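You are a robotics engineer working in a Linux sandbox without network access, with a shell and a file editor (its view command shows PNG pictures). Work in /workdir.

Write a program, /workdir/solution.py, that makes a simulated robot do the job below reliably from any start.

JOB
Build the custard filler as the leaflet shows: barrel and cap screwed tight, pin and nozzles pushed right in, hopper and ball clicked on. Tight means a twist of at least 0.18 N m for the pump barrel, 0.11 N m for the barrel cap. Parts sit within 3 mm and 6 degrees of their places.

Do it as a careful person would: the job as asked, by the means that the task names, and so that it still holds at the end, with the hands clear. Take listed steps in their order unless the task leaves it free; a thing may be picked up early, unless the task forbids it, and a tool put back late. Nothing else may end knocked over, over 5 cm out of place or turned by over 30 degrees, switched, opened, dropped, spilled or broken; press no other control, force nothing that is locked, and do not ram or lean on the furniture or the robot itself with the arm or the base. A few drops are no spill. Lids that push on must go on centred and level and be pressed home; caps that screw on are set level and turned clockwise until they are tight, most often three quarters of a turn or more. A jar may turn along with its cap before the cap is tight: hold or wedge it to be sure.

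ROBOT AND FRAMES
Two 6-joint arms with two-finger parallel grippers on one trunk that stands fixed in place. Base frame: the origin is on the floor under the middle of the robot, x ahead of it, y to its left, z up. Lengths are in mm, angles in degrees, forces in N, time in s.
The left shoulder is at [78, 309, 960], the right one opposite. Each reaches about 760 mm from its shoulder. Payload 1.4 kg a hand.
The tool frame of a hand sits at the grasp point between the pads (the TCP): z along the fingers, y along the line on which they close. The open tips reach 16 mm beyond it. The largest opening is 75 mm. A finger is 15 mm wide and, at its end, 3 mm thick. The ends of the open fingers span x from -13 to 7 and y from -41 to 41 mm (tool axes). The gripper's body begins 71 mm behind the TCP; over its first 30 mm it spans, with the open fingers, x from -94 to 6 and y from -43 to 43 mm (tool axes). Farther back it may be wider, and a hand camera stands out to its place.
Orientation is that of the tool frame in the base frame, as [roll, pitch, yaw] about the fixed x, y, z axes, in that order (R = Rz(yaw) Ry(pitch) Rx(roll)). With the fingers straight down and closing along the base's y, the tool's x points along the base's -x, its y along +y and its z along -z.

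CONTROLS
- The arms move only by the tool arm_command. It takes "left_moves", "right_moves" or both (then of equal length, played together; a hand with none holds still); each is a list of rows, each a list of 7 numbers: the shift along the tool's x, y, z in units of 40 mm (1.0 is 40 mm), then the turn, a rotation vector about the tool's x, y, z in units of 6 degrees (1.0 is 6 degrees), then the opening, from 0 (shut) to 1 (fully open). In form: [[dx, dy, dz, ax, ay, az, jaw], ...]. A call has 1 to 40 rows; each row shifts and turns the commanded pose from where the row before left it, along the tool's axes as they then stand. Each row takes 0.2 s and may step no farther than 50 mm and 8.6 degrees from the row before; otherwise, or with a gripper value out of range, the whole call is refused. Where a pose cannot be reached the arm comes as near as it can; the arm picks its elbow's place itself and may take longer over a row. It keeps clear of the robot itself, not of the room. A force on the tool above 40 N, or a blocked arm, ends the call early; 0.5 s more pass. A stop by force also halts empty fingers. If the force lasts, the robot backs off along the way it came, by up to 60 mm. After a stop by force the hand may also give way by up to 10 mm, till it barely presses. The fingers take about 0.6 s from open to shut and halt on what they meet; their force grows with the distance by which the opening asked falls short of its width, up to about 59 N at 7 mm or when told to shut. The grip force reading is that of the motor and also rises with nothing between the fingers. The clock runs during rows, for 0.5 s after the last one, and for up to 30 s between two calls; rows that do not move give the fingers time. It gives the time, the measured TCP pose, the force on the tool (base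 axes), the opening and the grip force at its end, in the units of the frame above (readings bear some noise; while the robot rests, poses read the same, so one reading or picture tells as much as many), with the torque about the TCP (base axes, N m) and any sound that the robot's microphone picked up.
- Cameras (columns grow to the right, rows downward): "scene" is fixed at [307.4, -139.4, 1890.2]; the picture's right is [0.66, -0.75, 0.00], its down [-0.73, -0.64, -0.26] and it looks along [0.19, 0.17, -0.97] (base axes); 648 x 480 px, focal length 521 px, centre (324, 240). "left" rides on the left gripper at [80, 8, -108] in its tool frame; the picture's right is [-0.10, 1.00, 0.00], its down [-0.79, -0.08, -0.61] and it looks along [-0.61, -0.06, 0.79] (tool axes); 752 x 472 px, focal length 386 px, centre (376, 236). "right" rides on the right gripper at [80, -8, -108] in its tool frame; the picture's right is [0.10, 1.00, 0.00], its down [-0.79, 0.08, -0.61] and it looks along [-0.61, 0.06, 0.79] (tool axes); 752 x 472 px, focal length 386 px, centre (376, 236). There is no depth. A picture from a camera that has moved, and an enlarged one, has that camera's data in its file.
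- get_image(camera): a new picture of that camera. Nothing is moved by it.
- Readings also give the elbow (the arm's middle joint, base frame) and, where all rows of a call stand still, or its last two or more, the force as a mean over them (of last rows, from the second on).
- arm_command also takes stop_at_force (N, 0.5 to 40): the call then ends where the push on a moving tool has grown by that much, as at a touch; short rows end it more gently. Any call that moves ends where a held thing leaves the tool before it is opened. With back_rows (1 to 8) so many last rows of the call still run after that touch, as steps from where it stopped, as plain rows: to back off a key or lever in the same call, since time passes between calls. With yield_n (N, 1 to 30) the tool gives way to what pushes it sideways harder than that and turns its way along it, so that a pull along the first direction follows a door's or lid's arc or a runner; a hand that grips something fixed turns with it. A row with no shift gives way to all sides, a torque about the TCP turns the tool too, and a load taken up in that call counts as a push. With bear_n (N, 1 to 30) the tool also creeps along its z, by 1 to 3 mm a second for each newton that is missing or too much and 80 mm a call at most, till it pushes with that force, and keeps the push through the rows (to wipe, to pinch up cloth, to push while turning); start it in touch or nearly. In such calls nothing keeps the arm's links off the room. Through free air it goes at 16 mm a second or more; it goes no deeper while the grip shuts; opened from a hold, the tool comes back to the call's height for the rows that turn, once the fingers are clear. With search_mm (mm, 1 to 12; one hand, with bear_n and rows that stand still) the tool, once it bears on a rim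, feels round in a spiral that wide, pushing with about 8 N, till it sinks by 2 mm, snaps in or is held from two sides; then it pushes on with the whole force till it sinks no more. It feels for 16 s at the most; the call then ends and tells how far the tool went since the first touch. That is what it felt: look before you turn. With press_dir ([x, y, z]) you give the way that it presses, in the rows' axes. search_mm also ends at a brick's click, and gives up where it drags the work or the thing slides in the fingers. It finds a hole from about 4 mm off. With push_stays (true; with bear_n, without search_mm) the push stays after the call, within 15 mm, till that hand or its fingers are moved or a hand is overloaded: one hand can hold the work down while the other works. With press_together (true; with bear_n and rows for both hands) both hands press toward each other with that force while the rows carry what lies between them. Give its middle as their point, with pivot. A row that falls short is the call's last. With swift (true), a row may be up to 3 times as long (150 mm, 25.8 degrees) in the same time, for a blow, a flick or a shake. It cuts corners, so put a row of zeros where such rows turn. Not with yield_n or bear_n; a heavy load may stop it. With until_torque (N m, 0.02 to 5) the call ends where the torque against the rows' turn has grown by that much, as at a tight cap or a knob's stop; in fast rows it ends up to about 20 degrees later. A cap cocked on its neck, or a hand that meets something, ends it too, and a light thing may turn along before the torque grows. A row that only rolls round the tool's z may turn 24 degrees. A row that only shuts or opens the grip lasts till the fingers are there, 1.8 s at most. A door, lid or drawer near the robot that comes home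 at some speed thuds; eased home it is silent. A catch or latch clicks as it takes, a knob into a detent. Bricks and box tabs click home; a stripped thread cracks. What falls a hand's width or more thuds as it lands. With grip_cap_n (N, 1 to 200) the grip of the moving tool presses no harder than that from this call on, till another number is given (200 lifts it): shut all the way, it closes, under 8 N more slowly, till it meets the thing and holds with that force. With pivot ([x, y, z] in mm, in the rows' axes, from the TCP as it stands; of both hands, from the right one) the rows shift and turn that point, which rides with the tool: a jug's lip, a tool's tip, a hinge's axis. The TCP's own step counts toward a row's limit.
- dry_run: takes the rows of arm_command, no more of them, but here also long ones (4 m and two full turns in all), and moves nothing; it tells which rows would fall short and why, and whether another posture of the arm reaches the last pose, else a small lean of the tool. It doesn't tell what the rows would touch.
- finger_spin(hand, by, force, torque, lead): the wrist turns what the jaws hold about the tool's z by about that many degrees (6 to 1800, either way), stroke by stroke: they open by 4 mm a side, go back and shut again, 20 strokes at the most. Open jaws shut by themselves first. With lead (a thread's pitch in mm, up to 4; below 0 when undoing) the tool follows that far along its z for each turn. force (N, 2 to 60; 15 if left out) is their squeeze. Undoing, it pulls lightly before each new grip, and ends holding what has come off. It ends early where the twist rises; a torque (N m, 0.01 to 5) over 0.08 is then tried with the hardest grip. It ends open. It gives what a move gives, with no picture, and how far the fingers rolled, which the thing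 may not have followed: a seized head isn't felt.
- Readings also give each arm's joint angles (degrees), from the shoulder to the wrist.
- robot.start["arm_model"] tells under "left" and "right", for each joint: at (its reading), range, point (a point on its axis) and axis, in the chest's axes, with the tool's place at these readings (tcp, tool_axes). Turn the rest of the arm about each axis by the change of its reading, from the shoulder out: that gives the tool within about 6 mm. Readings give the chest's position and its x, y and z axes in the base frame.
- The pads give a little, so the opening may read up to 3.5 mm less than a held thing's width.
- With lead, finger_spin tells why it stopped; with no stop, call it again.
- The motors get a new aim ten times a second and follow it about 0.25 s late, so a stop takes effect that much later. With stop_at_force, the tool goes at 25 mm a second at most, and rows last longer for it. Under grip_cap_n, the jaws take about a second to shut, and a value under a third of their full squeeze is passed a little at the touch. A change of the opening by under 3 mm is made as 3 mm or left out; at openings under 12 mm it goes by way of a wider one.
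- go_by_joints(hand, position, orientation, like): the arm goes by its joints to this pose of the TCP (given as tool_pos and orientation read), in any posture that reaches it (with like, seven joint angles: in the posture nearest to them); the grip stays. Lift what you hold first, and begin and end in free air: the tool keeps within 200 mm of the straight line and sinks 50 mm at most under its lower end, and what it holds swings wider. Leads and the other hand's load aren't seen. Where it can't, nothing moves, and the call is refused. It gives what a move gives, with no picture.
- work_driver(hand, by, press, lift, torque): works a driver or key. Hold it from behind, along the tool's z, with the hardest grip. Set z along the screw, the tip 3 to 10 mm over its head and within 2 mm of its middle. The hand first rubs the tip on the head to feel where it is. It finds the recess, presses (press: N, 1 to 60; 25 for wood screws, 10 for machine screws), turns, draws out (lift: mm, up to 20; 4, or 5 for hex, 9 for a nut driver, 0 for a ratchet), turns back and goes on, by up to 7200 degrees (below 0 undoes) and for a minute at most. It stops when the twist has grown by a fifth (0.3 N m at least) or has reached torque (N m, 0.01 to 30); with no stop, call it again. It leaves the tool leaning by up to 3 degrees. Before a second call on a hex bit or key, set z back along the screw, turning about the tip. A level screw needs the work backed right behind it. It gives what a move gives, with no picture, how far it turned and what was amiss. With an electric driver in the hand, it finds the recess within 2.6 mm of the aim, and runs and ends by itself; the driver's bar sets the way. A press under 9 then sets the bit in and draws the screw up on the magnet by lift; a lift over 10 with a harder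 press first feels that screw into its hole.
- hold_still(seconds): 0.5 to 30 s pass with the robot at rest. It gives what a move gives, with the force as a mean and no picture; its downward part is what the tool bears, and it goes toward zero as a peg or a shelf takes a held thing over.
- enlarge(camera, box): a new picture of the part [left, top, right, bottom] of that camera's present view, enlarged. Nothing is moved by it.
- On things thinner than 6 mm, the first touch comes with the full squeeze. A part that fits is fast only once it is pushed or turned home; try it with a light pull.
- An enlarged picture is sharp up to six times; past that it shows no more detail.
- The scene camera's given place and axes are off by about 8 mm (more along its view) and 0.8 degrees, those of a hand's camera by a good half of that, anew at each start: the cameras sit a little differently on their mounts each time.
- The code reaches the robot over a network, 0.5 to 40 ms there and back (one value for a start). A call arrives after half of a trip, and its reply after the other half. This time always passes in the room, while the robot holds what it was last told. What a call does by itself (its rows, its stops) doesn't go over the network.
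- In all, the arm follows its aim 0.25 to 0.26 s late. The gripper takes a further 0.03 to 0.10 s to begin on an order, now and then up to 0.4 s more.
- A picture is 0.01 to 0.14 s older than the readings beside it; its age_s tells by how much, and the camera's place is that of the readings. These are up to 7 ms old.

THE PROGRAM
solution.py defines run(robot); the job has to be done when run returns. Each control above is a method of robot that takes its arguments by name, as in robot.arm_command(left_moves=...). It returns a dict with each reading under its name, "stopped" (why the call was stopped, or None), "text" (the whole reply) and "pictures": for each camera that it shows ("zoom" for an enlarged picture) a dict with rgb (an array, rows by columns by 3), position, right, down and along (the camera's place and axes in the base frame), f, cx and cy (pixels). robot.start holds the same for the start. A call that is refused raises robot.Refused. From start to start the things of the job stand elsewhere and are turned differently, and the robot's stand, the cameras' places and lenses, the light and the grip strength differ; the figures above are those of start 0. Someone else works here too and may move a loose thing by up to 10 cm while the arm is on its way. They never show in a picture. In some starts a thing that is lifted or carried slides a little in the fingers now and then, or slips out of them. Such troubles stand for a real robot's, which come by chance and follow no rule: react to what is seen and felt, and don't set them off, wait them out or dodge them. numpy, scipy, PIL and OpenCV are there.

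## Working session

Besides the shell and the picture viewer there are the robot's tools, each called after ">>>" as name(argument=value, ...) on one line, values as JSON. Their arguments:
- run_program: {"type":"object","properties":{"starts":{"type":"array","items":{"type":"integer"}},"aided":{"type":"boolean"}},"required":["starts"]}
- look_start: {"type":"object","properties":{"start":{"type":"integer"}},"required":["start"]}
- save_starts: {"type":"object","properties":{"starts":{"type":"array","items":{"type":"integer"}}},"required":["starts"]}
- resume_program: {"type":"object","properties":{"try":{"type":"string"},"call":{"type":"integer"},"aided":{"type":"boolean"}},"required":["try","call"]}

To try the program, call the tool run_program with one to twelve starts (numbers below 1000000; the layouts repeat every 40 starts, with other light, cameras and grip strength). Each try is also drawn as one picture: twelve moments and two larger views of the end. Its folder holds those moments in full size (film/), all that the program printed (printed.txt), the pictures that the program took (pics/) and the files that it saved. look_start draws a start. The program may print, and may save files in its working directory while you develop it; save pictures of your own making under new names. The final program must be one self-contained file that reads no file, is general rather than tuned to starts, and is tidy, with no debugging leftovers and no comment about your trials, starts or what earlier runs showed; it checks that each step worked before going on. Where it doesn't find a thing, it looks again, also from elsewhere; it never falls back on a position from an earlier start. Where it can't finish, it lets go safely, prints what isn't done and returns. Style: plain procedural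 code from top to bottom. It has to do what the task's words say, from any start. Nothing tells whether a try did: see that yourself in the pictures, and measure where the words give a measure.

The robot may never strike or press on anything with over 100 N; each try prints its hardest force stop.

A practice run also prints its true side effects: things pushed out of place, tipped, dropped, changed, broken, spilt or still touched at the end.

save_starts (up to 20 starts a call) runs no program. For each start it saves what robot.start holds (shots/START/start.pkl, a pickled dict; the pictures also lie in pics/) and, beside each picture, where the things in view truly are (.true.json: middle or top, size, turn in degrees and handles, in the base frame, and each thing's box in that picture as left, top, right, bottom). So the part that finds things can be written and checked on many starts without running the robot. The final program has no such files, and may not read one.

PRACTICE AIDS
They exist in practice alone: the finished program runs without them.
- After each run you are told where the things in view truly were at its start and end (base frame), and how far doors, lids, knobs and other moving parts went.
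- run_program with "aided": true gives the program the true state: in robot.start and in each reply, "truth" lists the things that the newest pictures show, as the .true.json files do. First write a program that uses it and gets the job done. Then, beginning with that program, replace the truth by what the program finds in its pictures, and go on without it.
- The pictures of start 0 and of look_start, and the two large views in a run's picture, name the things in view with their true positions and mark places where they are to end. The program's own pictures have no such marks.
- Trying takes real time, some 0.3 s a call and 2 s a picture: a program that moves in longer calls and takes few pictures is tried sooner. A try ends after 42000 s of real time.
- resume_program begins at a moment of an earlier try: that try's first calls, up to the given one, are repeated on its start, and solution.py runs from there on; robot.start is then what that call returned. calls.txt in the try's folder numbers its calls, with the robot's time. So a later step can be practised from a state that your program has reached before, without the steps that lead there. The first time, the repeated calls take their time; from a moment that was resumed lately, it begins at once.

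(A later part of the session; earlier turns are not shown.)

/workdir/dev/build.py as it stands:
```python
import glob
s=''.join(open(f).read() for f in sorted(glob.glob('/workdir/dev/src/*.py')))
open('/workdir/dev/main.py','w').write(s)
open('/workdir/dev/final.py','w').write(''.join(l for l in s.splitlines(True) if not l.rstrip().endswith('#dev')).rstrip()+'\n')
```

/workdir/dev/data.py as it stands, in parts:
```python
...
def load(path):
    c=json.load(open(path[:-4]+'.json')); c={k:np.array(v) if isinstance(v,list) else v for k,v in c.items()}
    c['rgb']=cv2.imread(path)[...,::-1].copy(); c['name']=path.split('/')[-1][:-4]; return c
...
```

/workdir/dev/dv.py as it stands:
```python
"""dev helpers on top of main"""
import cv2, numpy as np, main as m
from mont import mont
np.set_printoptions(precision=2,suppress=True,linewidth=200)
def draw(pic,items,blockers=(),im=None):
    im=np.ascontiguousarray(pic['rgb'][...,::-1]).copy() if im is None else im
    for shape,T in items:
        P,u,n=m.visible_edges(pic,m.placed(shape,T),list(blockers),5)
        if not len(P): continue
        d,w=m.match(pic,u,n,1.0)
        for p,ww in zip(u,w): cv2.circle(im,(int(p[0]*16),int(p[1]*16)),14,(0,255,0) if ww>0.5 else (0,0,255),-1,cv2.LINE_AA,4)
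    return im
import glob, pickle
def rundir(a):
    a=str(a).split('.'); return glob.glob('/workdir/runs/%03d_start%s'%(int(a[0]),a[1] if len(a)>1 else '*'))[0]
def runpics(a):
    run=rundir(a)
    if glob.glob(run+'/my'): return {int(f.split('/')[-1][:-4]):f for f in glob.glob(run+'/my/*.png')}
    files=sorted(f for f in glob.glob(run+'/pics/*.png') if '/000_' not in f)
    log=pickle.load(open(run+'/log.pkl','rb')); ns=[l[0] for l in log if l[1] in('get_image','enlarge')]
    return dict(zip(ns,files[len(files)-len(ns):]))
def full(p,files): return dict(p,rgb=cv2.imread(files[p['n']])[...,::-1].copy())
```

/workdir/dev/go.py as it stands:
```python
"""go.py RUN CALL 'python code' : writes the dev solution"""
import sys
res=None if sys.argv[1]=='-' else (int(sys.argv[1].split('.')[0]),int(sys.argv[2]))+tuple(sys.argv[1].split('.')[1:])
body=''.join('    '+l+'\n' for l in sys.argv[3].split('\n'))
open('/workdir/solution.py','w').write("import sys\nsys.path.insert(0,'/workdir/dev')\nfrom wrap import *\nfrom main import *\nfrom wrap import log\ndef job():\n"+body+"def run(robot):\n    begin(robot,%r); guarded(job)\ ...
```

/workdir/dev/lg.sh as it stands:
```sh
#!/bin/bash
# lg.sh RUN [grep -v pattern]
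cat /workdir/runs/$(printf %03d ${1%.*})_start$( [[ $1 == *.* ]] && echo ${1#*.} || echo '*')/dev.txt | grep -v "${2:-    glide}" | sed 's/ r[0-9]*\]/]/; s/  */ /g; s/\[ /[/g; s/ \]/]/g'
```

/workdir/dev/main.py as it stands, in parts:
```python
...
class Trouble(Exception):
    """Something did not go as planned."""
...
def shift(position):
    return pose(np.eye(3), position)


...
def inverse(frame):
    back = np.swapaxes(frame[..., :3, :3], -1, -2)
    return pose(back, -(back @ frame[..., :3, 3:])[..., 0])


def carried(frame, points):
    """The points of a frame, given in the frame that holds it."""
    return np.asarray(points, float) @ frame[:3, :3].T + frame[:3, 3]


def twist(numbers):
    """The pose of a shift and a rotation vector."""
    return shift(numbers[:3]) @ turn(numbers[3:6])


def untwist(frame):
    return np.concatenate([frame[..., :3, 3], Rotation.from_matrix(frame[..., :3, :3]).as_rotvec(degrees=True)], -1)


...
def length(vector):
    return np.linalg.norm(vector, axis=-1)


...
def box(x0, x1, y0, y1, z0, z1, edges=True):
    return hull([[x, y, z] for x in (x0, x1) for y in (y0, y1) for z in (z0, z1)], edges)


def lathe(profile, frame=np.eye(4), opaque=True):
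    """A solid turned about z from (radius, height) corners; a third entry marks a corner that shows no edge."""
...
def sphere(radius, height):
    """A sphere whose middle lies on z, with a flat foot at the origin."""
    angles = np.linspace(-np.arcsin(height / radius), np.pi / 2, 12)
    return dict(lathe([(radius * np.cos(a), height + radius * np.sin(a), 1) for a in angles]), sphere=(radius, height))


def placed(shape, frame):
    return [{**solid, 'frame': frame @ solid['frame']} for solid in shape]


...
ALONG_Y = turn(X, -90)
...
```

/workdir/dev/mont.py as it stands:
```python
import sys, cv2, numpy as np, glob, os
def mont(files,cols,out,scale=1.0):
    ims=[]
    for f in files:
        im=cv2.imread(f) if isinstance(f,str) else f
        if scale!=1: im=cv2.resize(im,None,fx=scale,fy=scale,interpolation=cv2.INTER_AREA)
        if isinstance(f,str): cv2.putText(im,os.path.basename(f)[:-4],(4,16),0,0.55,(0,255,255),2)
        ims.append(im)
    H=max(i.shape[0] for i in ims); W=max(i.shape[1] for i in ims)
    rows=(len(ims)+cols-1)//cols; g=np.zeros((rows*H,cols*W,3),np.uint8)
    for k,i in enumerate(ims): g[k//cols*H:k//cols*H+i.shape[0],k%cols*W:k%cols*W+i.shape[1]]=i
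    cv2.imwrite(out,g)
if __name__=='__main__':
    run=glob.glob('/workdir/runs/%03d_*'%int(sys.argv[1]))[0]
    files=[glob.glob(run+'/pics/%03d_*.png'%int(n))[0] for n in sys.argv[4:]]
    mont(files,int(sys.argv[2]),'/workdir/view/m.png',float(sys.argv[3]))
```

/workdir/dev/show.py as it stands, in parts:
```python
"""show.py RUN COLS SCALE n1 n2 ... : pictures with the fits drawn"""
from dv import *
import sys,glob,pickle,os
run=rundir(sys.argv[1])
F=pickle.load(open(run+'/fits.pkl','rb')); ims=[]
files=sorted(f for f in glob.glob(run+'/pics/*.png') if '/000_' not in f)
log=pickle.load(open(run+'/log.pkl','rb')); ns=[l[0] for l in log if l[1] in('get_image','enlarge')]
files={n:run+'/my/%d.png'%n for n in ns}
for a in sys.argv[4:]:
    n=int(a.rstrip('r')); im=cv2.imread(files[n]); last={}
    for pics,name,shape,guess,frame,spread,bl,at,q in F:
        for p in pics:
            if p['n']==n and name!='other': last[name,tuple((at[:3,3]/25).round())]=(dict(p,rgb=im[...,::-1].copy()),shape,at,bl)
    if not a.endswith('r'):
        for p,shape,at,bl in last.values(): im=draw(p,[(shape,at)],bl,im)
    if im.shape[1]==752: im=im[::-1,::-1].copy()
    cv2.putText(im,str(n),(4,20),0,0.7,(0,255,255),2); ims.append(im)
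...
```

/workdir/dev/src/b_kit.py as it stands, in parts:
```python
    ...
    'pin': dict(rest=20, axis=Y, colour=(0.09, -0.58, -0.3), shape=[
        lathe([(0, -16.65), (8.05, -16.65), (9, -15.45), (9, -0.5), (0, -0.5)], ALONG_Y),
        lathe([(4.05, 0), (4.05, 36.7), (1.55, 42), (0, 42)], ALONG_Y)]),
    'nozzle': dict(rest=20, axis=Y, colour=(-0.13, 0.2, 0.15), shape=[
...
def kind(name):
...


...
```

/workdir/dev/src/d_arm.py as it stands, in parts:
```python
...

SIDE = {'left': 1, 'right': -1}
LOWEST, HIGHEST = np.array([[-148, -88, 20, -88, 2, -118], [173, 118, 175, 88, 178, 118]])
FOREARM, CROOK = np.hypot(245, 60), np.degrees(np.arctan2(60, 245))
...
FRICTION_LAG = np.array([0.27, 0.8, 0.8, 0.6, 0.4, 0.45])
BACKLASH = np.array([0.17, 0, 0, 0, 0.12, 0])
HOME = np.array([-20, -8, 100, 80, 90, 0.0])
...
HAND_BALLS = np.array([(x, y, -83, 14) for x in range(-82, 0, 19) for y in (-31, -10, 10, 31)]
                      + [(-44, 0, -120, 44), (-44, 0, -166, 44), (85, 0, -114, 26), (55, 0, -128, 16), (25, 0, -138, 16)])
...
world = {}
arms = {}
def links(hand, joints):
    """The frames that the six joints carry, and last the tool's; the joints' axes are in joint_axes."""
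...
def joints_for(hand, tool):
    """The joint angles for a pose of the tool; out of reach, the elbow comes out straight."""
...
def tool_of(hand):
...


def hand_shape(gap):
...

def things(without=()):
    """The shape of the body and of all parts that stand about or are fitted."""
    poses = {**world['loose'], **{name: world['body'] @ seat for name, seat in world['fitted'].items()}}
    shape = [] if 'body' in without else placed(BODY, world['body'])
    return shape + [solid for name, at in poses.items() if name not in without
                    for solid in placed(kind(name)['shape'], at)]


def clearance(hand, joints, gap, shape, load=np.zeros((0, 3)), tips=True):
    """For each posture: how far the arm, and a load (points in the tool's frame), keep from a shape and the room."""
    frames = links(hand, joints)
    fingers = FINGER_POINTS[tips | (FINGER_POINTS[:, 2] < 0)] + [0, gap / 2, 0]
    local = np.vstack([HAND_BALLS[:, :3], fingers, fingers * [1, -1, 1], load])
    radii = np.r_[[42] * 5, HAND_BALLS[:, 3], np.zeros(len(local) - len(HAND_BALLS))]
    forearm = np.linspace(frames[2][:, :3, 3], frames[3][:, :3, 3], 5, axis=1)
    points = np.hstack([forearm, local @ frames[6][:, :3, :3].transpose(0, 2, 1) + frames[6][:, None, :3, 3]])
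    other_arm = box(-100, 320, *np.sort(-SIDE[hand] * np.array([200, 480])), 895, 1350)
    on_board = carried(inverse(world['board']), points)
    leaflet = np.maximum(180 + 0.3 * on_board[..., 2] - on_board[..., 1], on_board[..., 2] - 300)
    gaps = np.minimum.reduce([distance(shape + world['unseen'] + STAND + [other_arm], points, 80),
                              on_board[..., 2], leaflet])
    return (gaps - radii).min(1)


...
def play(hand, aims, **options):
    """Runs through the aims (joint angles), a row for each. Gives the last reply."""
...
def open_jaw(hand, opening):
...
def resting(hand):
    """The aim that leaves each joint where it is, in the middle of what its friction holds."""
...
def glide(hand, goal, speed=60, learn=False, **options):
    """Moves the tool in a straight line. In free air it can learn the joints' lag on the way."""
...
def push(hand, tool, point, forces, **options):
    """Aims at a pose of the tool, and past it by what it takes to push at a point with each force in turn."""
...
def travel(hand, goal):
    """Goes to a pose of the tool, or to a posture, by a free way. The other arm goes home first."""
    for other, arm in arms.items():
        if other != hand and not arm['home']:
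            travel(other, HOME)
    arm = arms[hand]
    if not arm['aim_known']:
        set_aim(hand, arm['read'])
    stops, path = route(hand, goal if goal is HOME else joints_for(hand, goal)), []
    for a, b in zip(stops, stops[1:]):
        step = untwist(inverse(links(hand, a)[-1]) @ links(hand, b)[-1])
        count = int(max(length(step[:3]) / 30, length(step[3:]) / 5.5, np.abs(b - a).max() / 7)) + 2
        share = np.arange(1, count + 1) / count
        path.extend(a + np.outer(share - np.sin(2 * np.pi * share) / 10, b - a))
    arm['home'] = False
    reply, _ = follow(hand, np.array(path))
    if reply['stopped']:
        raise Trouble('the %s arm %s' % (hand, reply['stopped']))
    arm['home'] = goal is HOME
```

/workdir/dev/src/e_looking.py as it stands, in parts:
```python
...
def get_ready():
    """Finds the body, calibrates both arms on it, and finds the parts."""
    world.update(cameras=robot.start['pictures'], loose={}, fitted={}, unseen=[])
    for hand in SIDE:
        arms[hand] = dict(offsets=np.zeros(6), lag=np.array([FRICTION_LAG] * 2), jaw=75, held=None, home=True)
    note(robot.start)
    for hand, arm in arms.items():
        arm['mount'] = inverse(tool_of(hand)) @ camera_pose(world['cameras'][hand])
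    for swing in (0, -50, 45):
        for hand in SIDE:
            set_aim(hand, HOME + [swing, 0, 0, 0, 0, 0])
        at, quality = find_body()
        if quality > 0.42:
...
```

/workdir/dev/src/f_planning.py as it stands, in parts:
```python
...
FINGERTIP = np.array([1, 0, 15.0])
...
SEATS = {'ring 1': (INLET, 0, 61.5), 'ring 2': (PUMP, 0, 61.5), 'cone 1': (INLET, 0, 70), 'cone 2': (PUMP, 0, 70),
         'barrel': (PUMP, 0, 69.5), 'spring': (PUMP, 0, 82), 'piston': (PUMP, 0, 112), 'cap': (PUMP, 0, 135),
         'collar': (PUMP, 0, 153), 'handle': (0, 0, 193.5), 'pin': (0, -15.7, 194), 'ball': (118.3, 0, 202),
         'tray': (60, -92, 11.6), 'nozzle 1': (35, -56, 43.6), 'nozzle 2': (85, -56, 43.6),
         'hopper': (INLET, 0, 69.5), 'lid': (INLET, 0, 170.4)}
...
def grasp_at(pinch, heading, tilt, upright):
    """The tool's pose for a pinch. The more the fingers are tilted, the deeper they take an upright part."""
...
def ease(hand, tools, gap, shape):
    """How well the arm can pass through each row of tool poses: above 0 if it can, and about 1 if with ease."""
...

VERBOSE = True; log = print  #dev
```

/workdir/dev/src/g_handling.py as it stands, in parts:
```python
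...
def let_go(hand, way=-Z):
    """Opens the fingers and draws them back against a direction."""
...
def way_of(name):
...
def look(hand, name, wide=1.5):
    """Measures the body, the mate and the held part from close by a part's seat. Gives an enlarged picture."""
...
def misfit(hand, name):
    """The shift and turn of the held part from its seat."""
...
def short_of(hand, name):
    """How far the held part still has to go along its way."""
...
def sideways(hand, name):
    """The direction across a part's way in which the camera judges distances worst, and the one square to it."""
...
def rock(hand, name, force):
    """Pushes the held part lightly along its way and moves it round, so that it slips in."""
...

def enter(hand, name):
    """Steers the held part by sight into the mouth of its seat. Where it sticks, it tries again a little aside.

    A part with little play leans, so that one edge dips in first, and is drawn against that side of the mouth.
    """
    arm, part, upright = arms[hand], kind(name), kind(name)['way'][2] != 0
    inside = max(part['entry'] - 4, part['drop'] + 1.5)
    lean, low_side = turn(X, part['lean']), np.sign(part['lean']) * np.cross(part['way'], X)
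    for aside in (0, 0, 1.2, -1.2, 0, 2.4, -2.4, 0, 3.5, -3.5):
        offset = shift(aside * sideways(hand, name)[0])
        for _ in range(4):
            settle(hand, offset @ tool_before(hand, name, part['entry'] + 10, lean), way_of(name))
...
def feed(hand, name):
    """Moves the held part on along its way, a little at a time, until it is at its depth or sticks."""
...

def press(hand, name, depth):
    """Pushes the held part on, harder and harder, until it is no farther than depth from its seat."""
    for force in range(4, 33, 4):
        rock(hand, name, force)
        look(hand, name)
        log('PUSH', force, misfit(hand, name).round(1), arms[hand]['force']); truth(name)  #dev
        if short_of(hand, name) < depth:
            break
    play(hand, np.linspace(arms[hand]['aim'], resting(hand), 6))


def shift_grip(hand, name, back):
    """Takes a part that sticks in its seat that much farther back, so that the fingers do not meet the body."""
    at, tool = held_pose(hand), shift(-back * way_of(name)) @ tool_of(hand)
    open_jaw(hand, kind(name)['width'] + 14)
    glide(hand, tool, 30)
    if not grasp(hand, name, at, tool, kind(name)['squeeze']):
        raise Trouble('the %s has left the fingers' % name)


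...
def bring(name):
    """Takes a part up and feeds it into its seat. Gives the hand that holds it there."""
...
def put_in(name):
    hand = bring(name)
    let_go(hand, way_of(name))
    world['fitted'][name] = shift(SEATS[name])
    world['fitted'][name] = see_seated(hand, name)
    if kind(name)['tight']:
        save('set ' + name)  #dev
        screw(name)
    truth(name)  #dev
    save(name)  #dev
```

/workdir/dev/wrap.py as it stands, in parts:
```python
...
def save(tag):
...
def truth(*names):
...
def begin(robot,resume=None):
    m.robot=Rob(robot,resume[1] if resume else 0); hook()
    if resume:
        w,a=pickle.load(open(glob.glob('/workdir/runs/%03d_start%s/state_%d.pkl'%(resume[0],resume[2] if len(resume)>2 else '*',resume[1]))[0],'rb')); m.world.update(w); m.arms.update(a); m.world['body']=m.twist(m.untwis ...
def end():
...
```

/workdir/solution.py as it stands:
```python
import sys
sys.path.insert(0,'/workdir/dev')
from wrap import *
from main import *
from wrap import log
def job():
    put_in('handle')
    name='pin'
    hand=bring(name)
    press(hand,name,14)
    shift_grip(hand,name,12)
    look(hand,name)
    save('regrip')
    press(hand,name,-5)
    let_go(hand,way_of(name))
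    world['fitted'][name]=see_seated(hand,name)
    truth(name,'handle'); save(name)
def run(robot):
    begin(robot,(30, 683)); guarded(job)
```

```bash
cd /workdir/dev; ./lg.sh 34 "    glide\|fit \|trim\|rock" | cut -c1-150 | tail -75
```

```text
[683 922s] grasp handle right tilt 42 1.12 1.12
[694 937s] pick miss [1.3 0.6 -0.7 -0.1 0.2 0.1]
[695 939s] gap 6.8 for 8 [0.9 0.4 -0.5 -0. 0.1 0.3]
[702 948s] look handle [16.9 -47.6 54.6 -1. -0.9 0.3] None
[708 953s] look handle [3.1 -5.5 21.9 8.4 -1. -0.1] None
[713 957s] look handle [2.7 -1.9 23.9 9.5 -0.7 -0.3] None
[718 961s] look handle [1.4 -1. 28.3 9.8 -0.2 -0.1] None
[723 968s] dip 0 [0.3 -0.1 13.8 8.8 -0.8 0.2] inside 16
[724 970s] wipe [-0.8 0.8 17.3 11.4 0.4 -0.2]
[725 973s] straight [2. 0.4 8.4 0.4 -0.1 -1.1]
[728 974s] look handle [2. 1. 8.1 0.2 -0.2 -0.9] None
[729 975s] feed -1 [-1.6 1.4 -0.9 0.2 0.1 0.1] [0.4 1. 0.9]
[729 975s] STATE fed handle
[734 978s] look handle None
[734 978s] SEATED handle 0.78 [0. 0.9 -0.7 0.7 0.5 -0.2]
[734 978s] TRUTH body [510.0, 40.0, 855.0] -91.0 0 [('pump handle', [58, 0, 201], 0, 0)]
[734 978s] STATE handle
[734 978s] grasp pin right tilt 34 1.15 0.73
[745 993s] pick miss [-0.2 1.2 0.3 -0.2 -0.2 -0.]
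[746 994s] gap 16.4 for 17.5 [-0.3 -0.4 0.3 0. -0.2 -0.1]
[753 1002s] look pin [6.5 -109.9 19.6 -0.6 -0.8 0.1] None
[759 1008s] look pin [0.9 -53. -1.4 -0.3 -0.4 -0.1] None
[760 1010s] dip 0 [0.9 -34.8 -1. -0.2 -0.2 -0.1] inside 38
[763 1012s] look pin [0.7 -35. -1.1 0.1 -0.1 -0.5] None
[764 1013s] feed 21.0 [0.6 -32.9 -0.7 -2.1 -0.3 0.9] [-6.4 -3.3 0.7]
[765 1018s] STATE fed pin
[769 1024s] look pin [-0.1 -33.5 -1. 0.1 0.1 0.3] None
[769 1024s] PUSH 4 [-0.1 -33.5 -1. 0.1 0.1 0.3] [-4.42 -0.37 0.1]
[769 1024s] TRUTH body [510.0, 40.0, 855.0] -91.0 0 [('pivot pin', [0, -40, 194], 1, 89)]
[773 1030s] look pin [-0.2 -33.2 -0.8 -0.2 -0.1 0.3] None
[773 1030s] PUSH 8 [-0.2 -33.2 -0.8 -0.2 -0.1 0.3] [-8.49 -0.32 -0.67]
[773 1030s] TRUTH body [510.0, 40.0, 855.0] -91.0 0 [('pivot pin', [0, -39, 194], 1, 89)]
[777 1036s] look pin [-0.8 -26.8 -0.9 0.5 -0.2 -0.] None
[777 1036s] PUSH 12 [-0.8 -26.8 -0.9 0.5 -0.2 -0.] [-7.03 2.14 -1.15]
[777 1036s] TRUTH body [518.0, 40.0, 861.0] -91.0 4 [('pivot pin', [0, -32, 191], 1, 89)]
[781 1042s] look pin [4.3 2.9 28.9 -6.3 -0.1 -0.2] None
[781 1042s] PUSH 16 [4.3 2.9 28.9 -6.3 -0.1 -0.2] [-7. 1.95 -2.86]
[781 1042s] TRUTH body [540.0, 40.0, 872.0] -91.0 15 [('pivot pin', [7, -13, 191], 6, 71)]
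[784 1047s] pick miss [-4.2 2.8 -1.2 -0.3 -0.7 0.3]
[785 1048s] gap 0.0 for 17.5 [-3.3 3.6 -1.2 -0.4 -0.6 0.3]
[785 1048s] Traceback (most recent call last):
 File "/workdir/dev/wrap.py", line 68, in guarded
 try: f()
 ~^^
 File "solution.py", line 11, in job
 shift_grip(hand,name,12)
 ~~~~~~~~~~^^^^^^^^^^^^^^
 File "/workdir/dev/main.py", line 1384, in shift_grip
 raise Trouble('the %s has left the fingers' % name)
main.Trouble: the pin has left the fingers
```

```bash
cd /workdir/dev; python3 show.py 34 3 0.66 734r 759r 773r 777r 781r 776r; python3 - <<'E'
import pickle
L=pickle.load(open('/workdir/runs/034_start0/log.pkl','rb'))
for n,name,k,r in L:
    if n in (760,764,765,766,770,774,778,782):
        print(n,r['right_tool_pos'],r['right_force'],[(x['name'][:7],x['centre'],x['yaw'],x['tilt']) for x in r.get('truth',[]) if x['name'] in('filler body','pivot pin','pump handle')])
print(L[-3][3]['truth'][0])
E
```

```text
760 [497.3, 39.9, 965.2] [-2.7, -2.0, -1.1] [('filler ', [510.0, 40.0, 855.0], -91.0, 0), ('pump ha', [554.0, -16.0, 953.0], -91.0, 0), ('pivot p', [514.0, 41.0, 946.0], -91.0, 89)]
764 [500.2, 39.8, 965.7] [-6.4, -3.3, 0.7] [('filler ', [510.0, 40.0, 855.0], -91.0, 0), ('pump ha', [554.0, -16.0, 953.0], -91.0, 0), ('pivot p', [515.0, 42.0, 947.0], -90.0, 87)]
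765 [500.7, 39.7, 965.3] [-2.9, -0.6, 1.7] [('filler ', [510.0, 40.0, 855.0], -91.0, 0), ('pump ha', [554.0, -16.0, 953.0], -91.0, 0), ('pivot p', [515.0, 42.0, 946.0], -90.0, 89)]
766 [501.1, 39.1, 965.5] [-4.4, -0.4, -0.5] [('filler ', [510.0, 40.0, 855.0], -91.0, 0), ('pump ha', [554.0, -16.0, 953.0], -91.0, 0), ('pivot p', [515.0, 42.0, 946.0], -90.0, 89)]
770 [502.9, 38.0, 965.5] [-8.2, 0.0, -0.6] [('filler ', [510.0, 40.0, 855.0], -91.0, 0), ('pump ha', [554.0, -16.0, 953.0], -91.0, 0), ('pivot p', [516.0, 42.0, 946.0], -90.0, 89)]
774 [517.8, 36.4, 969.6] [-7.8, 2.8, -1.3] [('filler ', [518.0, 40.0, 861.0], -91.0, 4), ('pump ha', [569.0, -16.0, 955.0], -91.0, 4), ('pivot p', [531.0, 42.0, 949.0], -90.0, 89)]
778 [558.0, 25.1, 986.7] [-6.0, 1.6, -2.7] [('filler ', [540.0, 40.0, 872.0], -91.0, 15), ('pump ha', [609.0, -17.0, 955.0], -91.0, 15), ('pivot p', [571.0, 35.0, 960.0], -85.0, 71)]
782 [550.2, 28.4, 985.7] [-1.2, 0.0, 2.2] [('filler ', [537.0, 40.0, 870.0], -91.0, 13), ('pump ha', [603.0, -17.0, 955.0], -91.0, 13), ('pivot p', [566.0, 36.0, 960.0], -85.0, 70)]
{'name': 'filler body', 'centre': [511.0, 40.0, 855.0], 'size': [245.0, 170.0, 206.0], 'yaw': -91.0, 'tilt': 0, 'foot_top_z': [752.0, 958.0]}
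```

View /workdir/view/m.png

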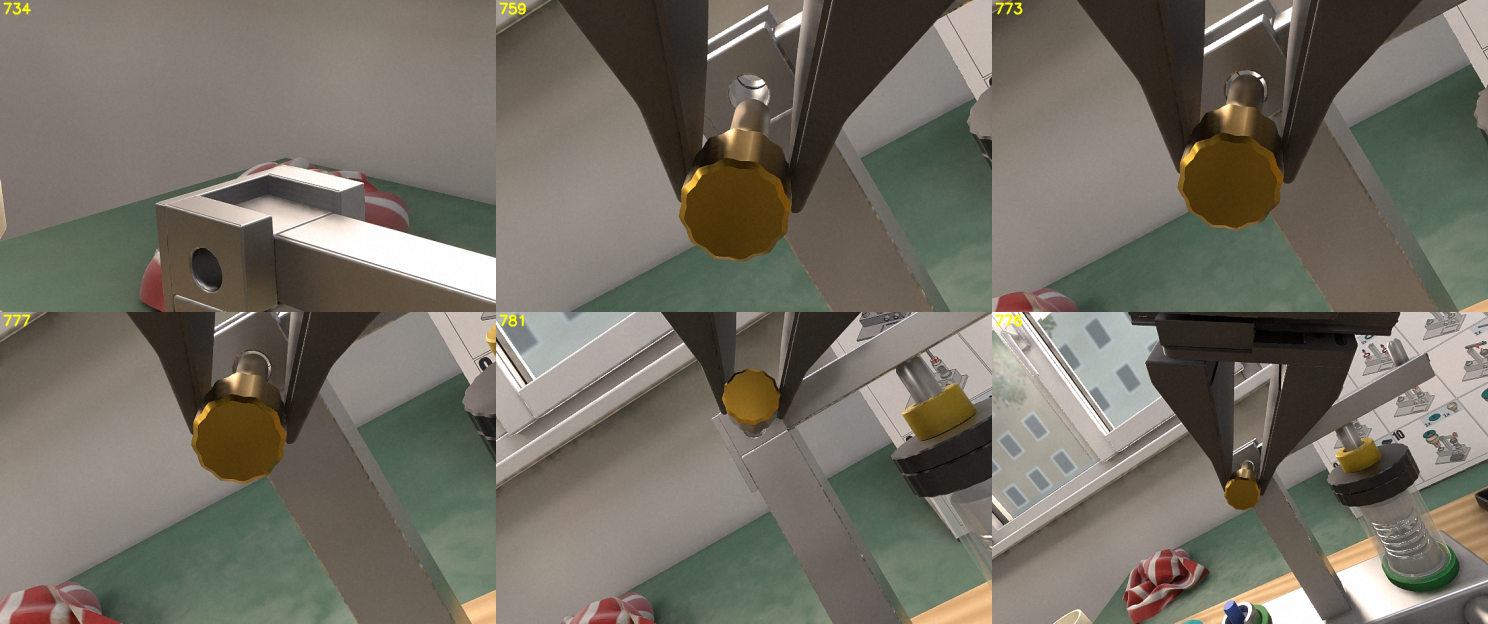

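```bash
cd /workdir/dev; python3 - <<'E'
import glob
f=[f for f in glob.glob('src/*.py') if "(9, -15.45)" in open(f).read()][0]
s=open(f).read()
s=s.replace("lathe([(0, -16.65), (8.05, -16.65), (9, -15.45), (9, -0.5), (0, -0.5)], ALONG_Y)","lathe([(0, -16), (7.87, -16), (8.8, -14.85), (8.8, -0.2), (0, -0.2)], ALONG_Y)")
s=s.replace("lathe([(4.05, 0), (4.05, 36.7), (1.55, 42), (0, 42)], ALONG_Y)","lathe([(3.98, 0), (3.98, 36.6), (1.5, 42), (0, 42)], ALONG_Y)")
open(f,'w').write(s)
s=open('src/d_arm.py').read()
s=s.replace("SIDE = {'left': 1, 'right': -1}\n","SIDE, OTHER = {'left': 1, 'right': -1}, {'left': 'right', 'right': 'left'}\n")
s=s.replace('''def things(''','''def arm_shape(hand):
    """The shape of a forearm and its hand as they stand."""
    frames = links(hand, arms[hand]['joints'] + arms[hand]['offsets'])
    middles = [*np.linspace(frames[2][:3, 3], frames[3][:3, 3], 7), *carried(frames[6], HAND_BALLS[:, :3])]
    balls = [placed([sphere(radius, radius)], shift(middle - radius * Z))[0]
             for middle, radius in zip(middles, [42] * 7 + list(HAND_BALLS[:, 3])) if radius > 14]
    return balls + placed(hand_shape(arms[hand]['gap']), frames[6])


def things(''')
s=s.replace("""    other_arm = box(-100, 320, *np.sort(-SIDE[hand] * np.array([200, 480])), 895, 1350)
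""","""    other_arm = arms[OTHER[hand]]['stays'] or [box(-100, 320, *np.sort(-SIDE[hand] * np.array([200, 480])), 895, 1350)]
""").replace("STAND + [other_arm]","STAND + other_arm")
s=s.replace('''The other arm goes home first."""
    for other, arm in arms.items():
        if other != hand and not arm['home']:
            travel(other, HOME)
    arm = arms[hand]
''','''The other arm goes home first, unless it has to stay."""
    arm, other = arms[hand], arms[OTHER[hand]]
    if not other['home'] and not other['stays']:
        travel(OTHER[hand], HOME)
''')
open('src/d_arm.py','w').write(s)
s=open('src/e_looking.py').read()
s=s.replace("held=None, home=True)","held=None, home=True, stays=[])")
open('src/e_looking.py','w').write(s)
s=open('wrap.py').read()
s=s.replace("m.arms.update(a);","m.arms.update(a); [x.setdefault('stays',[]) for x in a.values()];")
open('wrap.py','w').write(s)
s=open('src/f_planning.py').read()
s=s.replace('''VERBOSE = True''','''def plan_hold(hand, name):
    """Chooses where a hand's shut fingers are to hold the body down while the other hand pushes a part in sideways.

    Only the front of the plate keeps the body from tipping over the pin's high push.
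    """
    spots = [(x, y, 12) for x in (-100, -70, -40, -15, 60) for y in (-112, -60) if y < -100 or name != 'pin']
    spots = [spot for spot in spots if name == 'pin' or spot[0] < 0] + [(0, 0, 206)] * (name != 'pin')
    ways = list(itertools.product(spots, range(-60, 241, 20), (0, 15, 30, 42)))
    tools = world['body'] @ np.array([grasp_at(np.array(spot), *way, False) for spot, *way in ways])
    eases = ease(hand, shift(np.outer([0, 30], Z)) @ tools[:, None], 0, things())
    if eases.max() <= 0:
        raise Trouble('there is no room to hold the body')
    k = np.argmax(np.where(eases > 0, eases - [abs(spot[0] - SEATS[name][0]) / 400 + tilt / 300 for spot, _, tilt in ways], -9))
    log('  hold', hand, ways[k], eases[k].round(2), joints_for(hand, tools[k]).round())  #dev
    return tools[k]


VERBOSE = True''')
open('src/f_planning.py','w').write(s)
s=open('src/g_handling.py').read()
s=s.replace('''def press(''','''def hold_body(hand, name):
    """Bears down on the body with one hand, while the other stays with the part that it is about to push."""
    arms[OTHER[hand]]['stays'] = arm_shape(OTHER[hand])
    tool = plan_hold(hand, name)
    open_jaw(hand, 0)
    travel(hand, shift(30 * Z) @ tool)
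    glide(hand, shift(-6 * Z) @ tool, 35)
    push(hand, tool_of(hand), carried(tool_of(hand), FINGERTIP), np.outer(np.linspace(2, 30, 10), -Z))
    log('holding', untwist(inverse(tool) @ tool_of(hand)).round(1), arms[hand]['force'])  #dev


def relax(hand):
    """Takes the push off."""
    play(hand, np.linspace(arms[hand]['aim'], resting(hand), 8))


def release_body(hand):
    relax(hand)
    glide(hand, shift(30 * Z) @ tool_of(hand))
    travel(hand, HOME)
    arms[OTHER[hand]]['stays'] = []


def press(''')
s=s.replace("""    play(hand, np.linspace(arms[hand]['aim'], resting(hand), 6))
""","""    relax(hand)
""").replace("arms[hand]['force']); truth(name)  #dev","arms[hand]['force'], arms[OTHER[hand]]['force']); truth(name)  #dev")
open('src/g_handling.py','w').write(s)
E
python3 build.py; python3 go.py 34 734 "name='pin'
hand=bring(name)
hold_body(OTHER[hand],name)
save('held')
for force in range(4,33,4):
    rock(hand,name,force); b=world['body']
    look(hand,name)
    log('PUSH', force, misfit(hand, name).round(1), arms[hand]['force'], arms[OTHER[hand]]['force']); truth(name,'handle')
    if short_of(hand,name)<14 or length(b[:3,2]-world['body'][:3,2])>0.03: break
relax(hand)
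save('pressed')
"
```

```text
(no output)
```

>>> resume_program(try="034_start0", call=734, aided=true)

```text
start 0: the program ran to its end; ended at 1063 s after 56 calls; force stops 0; side effects: cf body is still touched; cf pin is still touched; picture: runs/035_start0/film.png
truly, at the start (base frame, mm): filler body middle [510.0, 40.0, 855.0], turned -91.0 degrees; valve cone middle [428.0, 288.0, 764.0], turned -91.0 degrees; seal ring middle [429.0, 448.0, 763.0], turned -91.0 degrees; valve cone middle [427.0, 228.0, 764.0], turned -91.0 degrees; seal ring middle [428.0, 363.0, 763.0], turned -91.0 degrees; return spring middle [558.0, -153.0, 767.0], turned -91.0 degrees; piston middle [517.0, 258.0, 788.0], turned -91.0 degrees; dose collar middle [558.0, -223.0, 759.0], turned -91.0 degrees; pump handle middle [642.0, -334.0, 776.0], turned -91.0 degrees; pivot pin middle [460.0, -307.0, 772.0], turned -91.0 degrees; drip catcher middle [643.0, -184.0, 761.0], turned -91.0 degrees; filling nozzle middle [458.0, -162.0, 772.0], turned -91.0 degrees; filling nozzle middle [458.0, -232.0, 772.0], turned -91.0 degrees; hopper top middle [628.0, 276.0, 767.0], turned -91.0 degrees; pump barrel middle [519.0, 438.0, 789.0], turned -91.0 degrees; barrel cap middle [518.0, 348.0, 761.0], turned -91.0 degrees
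truly, at the end (base frame, mm): filler body middle [511.0, 40.0, 855.0], turned -91.0 degrees; valve cone middle [554.0, -28.0, 834.0], turned -27.0 degrees; seal ring middle [555.0, -28.0, 818.0], turned -153.0 degrees; valve cone middle [556.0, 122.0, 834.0], turned -97.0 degrees; seal ring middle [557.0, 122.0, 818.0], turned -160.0 degrees; return spring middle [553.0, -28.0, 849.0], turned -70.0 degrees; piston middle [556.0, -28.0, 900.0], turned -99.0 degrees; dose collar middle [556.0, -27.0, 912.0], turned -88.0 degrees; pump handle middle [556.0, -18.0, 953.0], turned -90.0 degrees; pivot pin middle [543.0, 41.0, 946.0], turned -90.0 degrees; drip catcher middle [643.0, -184.0, 761.0], turned -91.0 degrees; filling nozzle middle [459.0, -162.0, 772.0], turned -91.0 degrees; filling nozzle middle [458.0, -232.0, 772.0], turned -91.0 degrees; hopper top middle [628.0, 276.0, 767.0], turned -91.0 degrees; pump barrel middle [555.0, -28.0, 859.0], turned -112.0 degrees; barrel cap middle [555.0, -28.0, 896.0], turned -74.0 degrees
```

```bash
cd /workdir/dev; ./lg.sh 35 "    glide\|fit \|trim\|rock" | cut -c1-170 | tail -45
```

```text
[734 979s] grasp pin right tilt 34 1.15 0.73
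[745 992s] pick miss [-1.6 -0.6 0.3 0.1 -0.2 -0.1]
[746 994s] gap 16.4 for 17.5 [-0.2 -0.9 0.4 0.2 -0.3 -0.1]
[753 1002s] look pin [6.6 -109.1 18.8 -0.8 -0.6 0.] None
[759 1008s] look pin [-0.2 -53.2 -0.6 -0.4 0. -0.1] None
[760 1010s] dip 0 [-0.2 -36.3 -0.5 -0.7 -0.1 0.3] inside 38
[763 1011s] look pin [-0.5 -36.7 -0.8 -0.7 -0. 0.1] None
[764 1013s] feed 22.7 [0.9 -35.8 -0.3 -2.4 -0.5 1.3] [-6.3 -2.3 1.4]
[765 1018s] STATE fed pin
[765 1018s] hold left ((-15, -112, 12), 40, 30) 1.09 [31. 37. 106. 9. 80. -18.]
[769 1031s] holding [9.8 7.8 7.5 -0.7 0.2 -0.8] [2.8 -0.5 21.9]
[769 1031s] STATE held
[773 1036s] look pin [1. -35.4 -2.4 2.6 -0.8 0.5] None
[773 1036s] PUSH 4 [1. -35.4 -2.4 2.6 -0.8 0.5] [-5.64 -1.69 -0.47] [1.18 -0.85 22.73]
[773 1036s] TRUTH body [510.0, 40.0, 855.0] -91.0 0 [('pump handle', [58, 0, 201], 0, 0), ('pivot pin', [1, -39, 192], 2, 92)]
[777 1043s] look pin [1.3 -35.7 -0.9 0.9 -1. 1.] None
[777 1043s] PUSH 8 [1.3 -35.7 -0.9 0.9 -1. 1.] [-9.74 -1.42 -0.49] [1.48 -0.61 22.73]
[777 1043s] TRUTH body [510.0, 40.0, 855.0] -91.0 0 [('pump handle', [58, 0, 201], 0, 0), ('pivot pin', [1, -38, 193], 2, 90)]
[781 1049s] look pin [0.6 -32.9 -0.2 0.7 -0.4 0.2] None
[781 1049s] PUSH 12 [0.6 -32.9 -0.2 0.7 -0.4 0.2] [-11.79 -0.02 -1.35] [1.87 0.58 24.71]
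[781 1049s] TRUTH body [510.0, 40.0, 855.0] -91.0 0 [('pump handle', [58, 0, 201], 0, 0), ('pivot pin', [0, -35, 194], 1, 90)]
[785 1055s] look pin [0.7 -15.7 -0.1 2.8 0.2 -1.1] None
[785 1055s] PUSH 16 [0.7 -15.7 -0.1 2.8 0.2 -1.1] [-12.56 1.85 -3.67] [2.53 0.03 24.54]
[785 1055s] TRUTH body [511.0, 40.0, 855.0] -91.0 0 [('pump handle', [60, 0, 201], 0, 2), ('pivot pin', [1, -19, 194], 1, 92)]
[789 1061s] look pin [0.8 -9.9 0.1 0.8 -0.7 -0.] None
[789 1061s] PUSH 20 [0.8 -9.9 0.1 0.8 -0.7 -0.] [-18.13 1.13 -0.57] [2.85 -0.3 23.81]
[789 1061s] TRUTH body [511.0, 40.0, 855.0] -91.0 0 [('pump handle', [60, 1, 201], 1, 2), ('pivot pin', [1, -13, 194], 1, 90)]
[790 1063s] STATE pressed
```

```bash
cd /workdir/dev; python3 go.py 35 790 "name='pin'; hand='right'
snap('left'); snap('left',corners(carried(tool_of('left'),FINGERTIP),30)); snap('scene',corners(carried(world['body'],BODY_MIDDLE),230))
shift_grip(hand,name,12)
look(hand,name)
save('regrip')
press(hand,name,-5)
release_body(OTHER[hand])
let_go(hand,way_of(name))
world['fitted'][name]=see_seated(hand,name)
truth(name,'handle'); save(name)
"
```

```text
(no output)
```

>>> resume_program(try="035_start0", call=790, aided=true)

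```text
start 0: the program ran to its end; ended at 1116 s after 42 calls; force stops 0; side effects: none; picture: runs/036_start0/film.png
truly, at the start (base frame, mm): filler body middle [510.0, 40.0, 855.0], turned -91.0 degrees; valve cone middle [428.0, 288.0, 764.0], turned -91.0 degrees; seal ring middle [429.0, 448.0, 763.0], turned -91.0 degrees; valve cone middle [427.0, 228.0, 764.0], turned -91.0 degrees; seal ring middle [428.0, 363.0, 763.0], turned -91.0 degrees; return spring middle [558.0, -153.0, 767.0], turned -91.0 degrees; piston middle [517.0, 258.0, 788.0], turned -91.0 degrees; dose collar middle [558.0, -223.0, 759.0], turned -91.0 degrees; pump handle middle [642.0, -334.0, 776.0], turned -91.0 degrees; pivot pin middle [460.0, -307.0, 772.0], turned -91.0 degrees; drip catcher middle [643.0, -184.0, 761.0], turned -91.0 degrees; filling nozzle middle [458.0, -162.0, 772.0], turned -91.0 degrees; filling nozzle middle [458.0, -232.0, 772.0], turned -91.0 degrees; hopper top middle [628.0, 276.0, 767.0], turned -91.0 degrees; pump barrel middle [519.0, 438.0, 789.0], turned -91.0 degrees; barrel cap middle [518.0, 348.0, 761.0], turned -91.0 degrees
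truly, at the end (base frame, mm): filler body middle [512.0, 40.0, 855.0], turned -91.0 degrees; seal ring middle [556.0, -28.0, 818.0], turned -153.0 degrees; valve cone middle [558.0, 122.0, 834.0], turned -97.0 degrees; seal ring middle [557.0, 122.0, 818.0], turned -161.0 degrees; dose collar middle [558.0, -28.0, 912.0], turned -96.0 degrees; pump handle middle [557.0, -17.0, 953.0], turned -90.0 degrees; pivot pin middle [553.0, 42.0, 945.0], turned -87.0 degrees; drip catcher middle [644.0, -184.0, 761.0], turned -91.0 degrees; filling nozzle middle [459.0, -162.0, 772.0], turned -91.0 degrees; filling nozzle middle [459.0, -232.0, 772.0], turned -91.0 degrees; hopper top middle [629.0, 276.0, 767.0], turned -91.0 degrees; pump barrel middle [556.0, -28.0, 859.0], turned -112.0 degrees; barrel cap middle [556.0, -28.0, 896.0], turned -74.0 degrees; ball grip middle [558.0, -298.0, 767.0], turned -91.0 degrees; custard hopper middle [630.0, 426.0, 806.0], turned -91.0 degrees; filler board middle [536.0, 37.0, 756.0], turned -91.0 degrees
^^^^
  File "/workdir/dev/main.py", line 1274, in look
    raise Trouble('the body is not to be seen from the seat of the %s' % name)
main.Trouble: the body is not to be seen from the seat of the pin
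```

```bash
cd /workdir/dev; ./lg.sh 36 "    glide\|fit \|trim\|rock\|look" | cut -c1-170 | tail -45; python3 show.py 36 3 0.66 $(ls ../runs/036_start0/my | sed 's/.png//' | sort -n | sed -n '1p;2p;3p;5p;21p;$p' | sed 's/$/r/')
```

```text
[796 1067s] pick miss [-2.4 4.1 -0.7 -0.1 -0.3 0.2]
[797 1068s] gap 16.4 for 17.5 [-2.2 4. -0.6 -0.4 -0.6 0.1]
[800 1069s] STATE regrip
[804 1075s] PUSH 4 [-0. -9.7 -0.1 -0. -0.3 0.] [-4.43 -0.44 0.11] [2.58 -0.49 24.55]
[804 1075s] TRUTH body [511.0, 40.0, 855.0] -91.0 0 [('pivot pin', [0, -12, 194], 0, 89)]
[808 1082s] PUSH 8 [-0.1 -9.6 -0.1 -0.1 -0.3 0.2] [-8.66 -0.97 0.17] [2.5 -0.38 23.97]
[808 1082s] TRUTH body [511.0, 40.0, 855.0] -91.0 0 [('pivot pin', [0, -12, 194], 0, 89)]
[812 1088s] PUSH 12 [0. -3.2 -0.3 0.4 -0.1 -0.3] [-11.28 -0.01 -0.09] [2.65 -0.5 24.06]
[812 1088s] TRUTH body [511.0, 40.0, 855.0] -91.0 0 [('pivot pin', [0, -7, 194], 0, 89)]
[816 1094s] PUSH 16 [0.4 -0.2 0.1 -0.4 -0.3 0.1] [-17.16 -0.84 0.23] [2.98 -0.78 23.45]
[816 1094s] TRUTH body [511.0, 40.0, 855.0] -91.0 0 [('pivot pin', [0, -4, 194], 1, 89)]
[820 1100s] PUSH 20 [0.4 -0.2 0.1 -0.4 -0.3 0.2] [-19.66 0.28 0.67] [3.15 -1.07 23.77]
[820 1100s] TRUTH body [511.0, 40.0, 855.0] -91.0 0 [('pivot pin', [0, -4, 194], 1, 89)]
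[824 1106s] PUSH 24 [0.4 -0.1 0.1 -0.2 -0.3 -0.1] [-22.52 1.03 0.39] [2.84 -0.74 23.26]
[824 1106s] TRUTH body [512.0, 40.0, 855.0] -91.0 0 [('pivot pin', [0, -4, 194], 1, 89)]
[825 1111s] STOPPED stopped in row 20 (right hand): the arm was blocked (hand on something outside); the commanded pose is now the measured one
[828 1112s] PUSH 28 [1.6 -3.6 0.9 -2.4 0.6 1.8] [-0.38 1.53 0.03] [-0.79 0.64 1.56]
[828 1112s] TRUTH body [512.0, 40.0, 855.0] -91.0 0 [('pivot pin', [0, -5, 194], 1, 87)]
[829 1115s] STOPPED stopped in row 10 (right hand): the held thing left the tool; the commanded pose is now the measured one
[832 1116s] Traceback (most recent call last):
 File "/workdir/dev/wrap.py", line 68, in guarded
 try: f()
 ~^^
 File "solution.py", line 12, in job
 press(hand,name,-5)
 ~~~~~^^^^^^^^^^^^^^
 File "/workdir/dev/main.py", line 1419, in press
 ~~~~^^^^^^^^^^^^
 raise Trouble('the body is not to be seen from the seat of the %s' % name)
main.Trouble: the body is not to be seen from the seat of the pin
```

View /workdir/view/m.png

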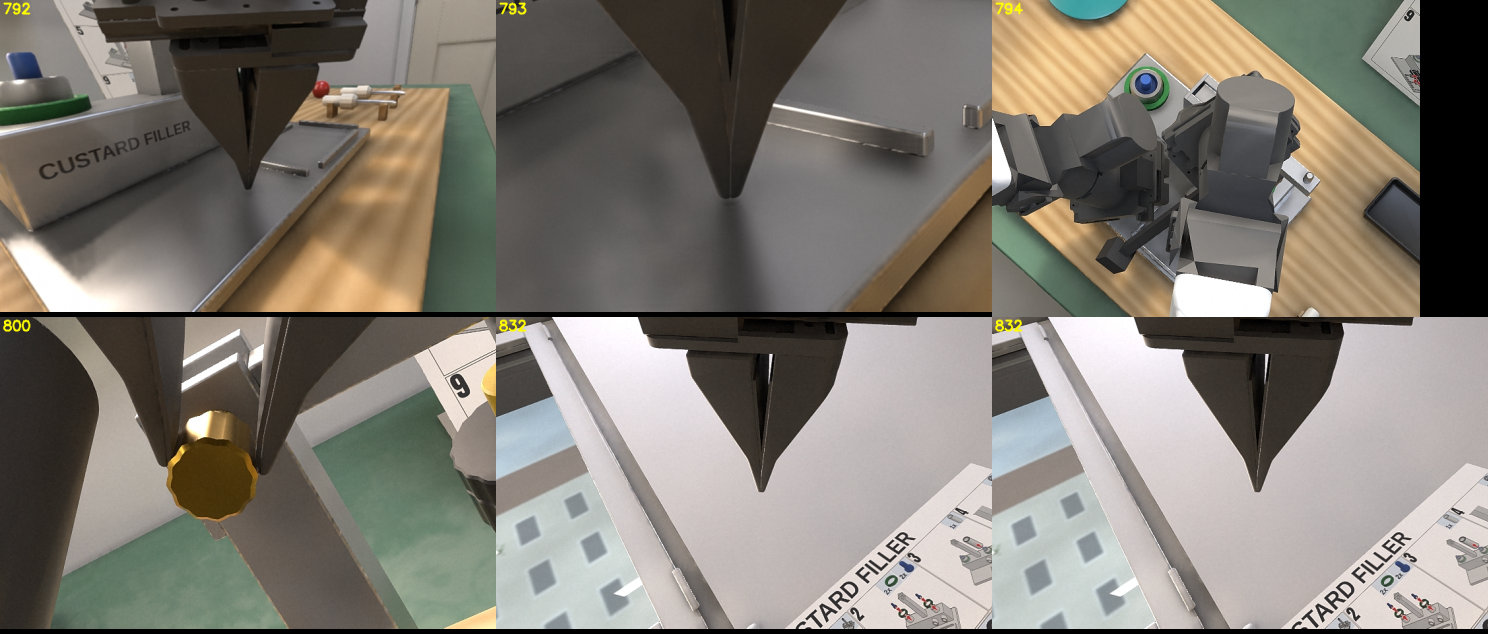

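```bash
cd /workdir/dev; cat > t2.py <<'E'
from dv import *
from main import *
for run,calls in (('36',(813,817,821,825,829)),):
    L=pickle.load(open(rundir(run)+'/log.pkl','rb'))
    w,a=pickle.load(open(rundir(run)+'/state_800.pkl','rb')); T=links('right',a['right']['aim'])[-1]
    for n,name,k,r in L:
        if n>800 and 'right_moves' in k:
            for row in k['right_moves']: T=T@twist(np.array(row[:6])*[40,40,40,6,6,6])
            q=np.delete(r['right_joint angles'],2); A=links('right',q)[-1]; d=untwist(inverse(A)@T)
            print(n,length(d[:3]).round(),length(d[3:]).round(1),(joints_for('right',T)-q).round(1),q,r['right_force'],r['stopped'])
            if n==825: print(r['text']); break
w,a=pickle.load(open(rundir(35)+'/state_769.pkl','rb')); x=a['left']; d=untwist(inverse(links('left',x['read'])[-1])@links('left',x['aim'])[-1]); print(length(d[:3]),length(d[3:]),x['aim']-x['read'])
E
python3 t2.py
```

```text
801 27.0 4.9 [-1.2  0.7 -1.2 -3.5  1.8 -0.1] [31.  31.8 80.2 19.3 83.1 47.3] [-4.4, -1.1, -0.5] None
805 55.0 11.1 [-2.1  0.5 -1.5 -7.7  5.2 -0.1] [30.8 31.9 80.2 19.1 83.2 47.2] [-9.2, 0.0, -0.1] None
809 81.0 16.1 [ -3.    0.2  -2.  -10.5   7.8   0. ] [30.6 32.2 80.2 17.9 83.8 47.1] [-11.4, -0.6, 0.3] None
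813 110.0 21.9 [ -4.    0.6  -3.1 -14.4  10.4   0. ] [30.3 32.5 79.5 17.9 84.  46.6] [-17.5, -0.9, -0.3] None
817 140.0 28.8 [ -4.9   0.3  -2.9 -19.8  13.8  -0.1] [30.1 32.5 79.6 17.7 84.2 46.5] [-19.2, -0.3, 0.5] None
821 169.0 34.8 [ -5.9   0.2  -3.4 -23.6  16.7  -0.1] [30.  32.5 79.6 17.3 84.4 46.4] [-21.7, 1.0, 0.6] None
825 208.0 43.2 [ -7.3   0.2  -4.3 -28.4  22.   -1. ] [30.1 32.6 79.5 18.4 81.9 47.1] [-2.5, 0.5, 1.0] stopped in row 20 (right hand): the arm was blocked (hand on something outside); the commanded pose is now the measured one
time: 1111.1
left_tool_pos: [456.6, 64.4, 782.3]
left_orientation: [175.4, 32.0, 128.7]
left_force: [-0.7, 0.4, 1.9]
left_ft_torque: [-0.02, -0.07, 0.02]
left_finger_gap: 0.0
left_grasp_force: 32.2
left_joint angles: [30.0, 36.7, 0.0, 107.2, 4.5, 83.3, -18.1]
left_elbow: [214.1, 210.9, 1172.0]
right_tool_pos: [525.5, 34.1, 971.3]
right_orientation: [136.0, 26.7, 155.8]
right_force: [-2.5, 0.5, 1.0]
right_ft_torque: [0.07, 0.08, 0.06]
right_finger_gap: 16.4
right_grasp_force: 58.7
right_joint angles: [30.1, 32.6, 0.0, 79.5, 18.4, 81.9, 47.1]
right_elbow: [200.0, -219.0, 1181.9]
right joints allow a turn about the tool's z of: [70.0, -100.0]
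chest position: [0.1, 0.1, 959.9]
chest axes: [[1.0, -0.0001, 0.0], [0.0001, 1.0, -0.0001], [0.0, 0.0001, 1.0]]
stops so far: 1
stopped in row 20 (right hand): the arm was blocked (hand on something outside); the commanded pose is now the measured one
155.87533839777905 29.114198516787155 [ 0.78  8.08  5.2  15.71  2.21  0.43]
```

```bash
cd /workdir/dev; python3 - <<'E'
s=open('src/g_handling.py').read()
a=s.index("def press("); b=s.index("def shift_grip(")
s=s[:a]+'''def press(hand, name, depth):
    """Pushes the held part on, harder and harder, until it has twice been seen within depth of its seat."""
    arm, there = arms[hand], 0
    for force in range(4, 37, 4):
        rock(hand, name, force)
        look(hand, name)
        aim, tool = links(hand, [arm['aim'], arm['read']])[-1][:, :3, 3]
        log('PUSH', force, misfit(hand, name).round(1), arms[hand]['force'], length(aim - tool).round(), (arm['aim'] - arm['read']).round()); truth(name)  #dev
        there += short_of(hand, name) < depth
        if there == 2 or length(aim - tool) > STRAIN or not arm['aim_known']:
            break
    relax(hand)


'''+s[b:]
s=s.replace("""    enter(hand, name)
    feed(hand, name)
    save('fed ' + name)  #dev
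""","""    enter(hand, name)
    save('entered ' + name)  #dev
""")
s=s.replace("""    hand = bring(name)
    let_go(hand, way_of(name))
""","""    finish(bring(name), name)


def finish(hand, name):
    part = kind(name)
    if part['axis'] is Y:
        hold_body(OTHER[hand], name)
    if name == 'pin':
        press(hand, name, 14)
        shift_grip(hand, name, 12)
    if part['pressed']:
        press(hand, name, 2)
    else:
        feed(hand, name)
    if part['axis'] is Y:
        release_body(OTHER[hand])
    let_go(hand, way_of(name))
""")
open('src/g_handling.py','w').write(s)
s=open('src/d_arm.py').read()
s=s.replace("BACKLASH = ","STRAIN = 150  # an aim much farther than this from the tool counts as a blocked arm\nBACKLASH = ",1)
open('src/d_arm.py','w').write(s)
E
python3 build.py; python3 go.py 35 790 "name='pin'; hand='right'
shift_grip(hand,name,12)
press(hand,name,2)
release_body(OTHER[hand])
let_go(hand,way_of(name))
world['fitted'][name]=see_seated(hand,name)
truth(name,'handle'); save(name)
put_in('ball')
"
```

```text
(no output)
```

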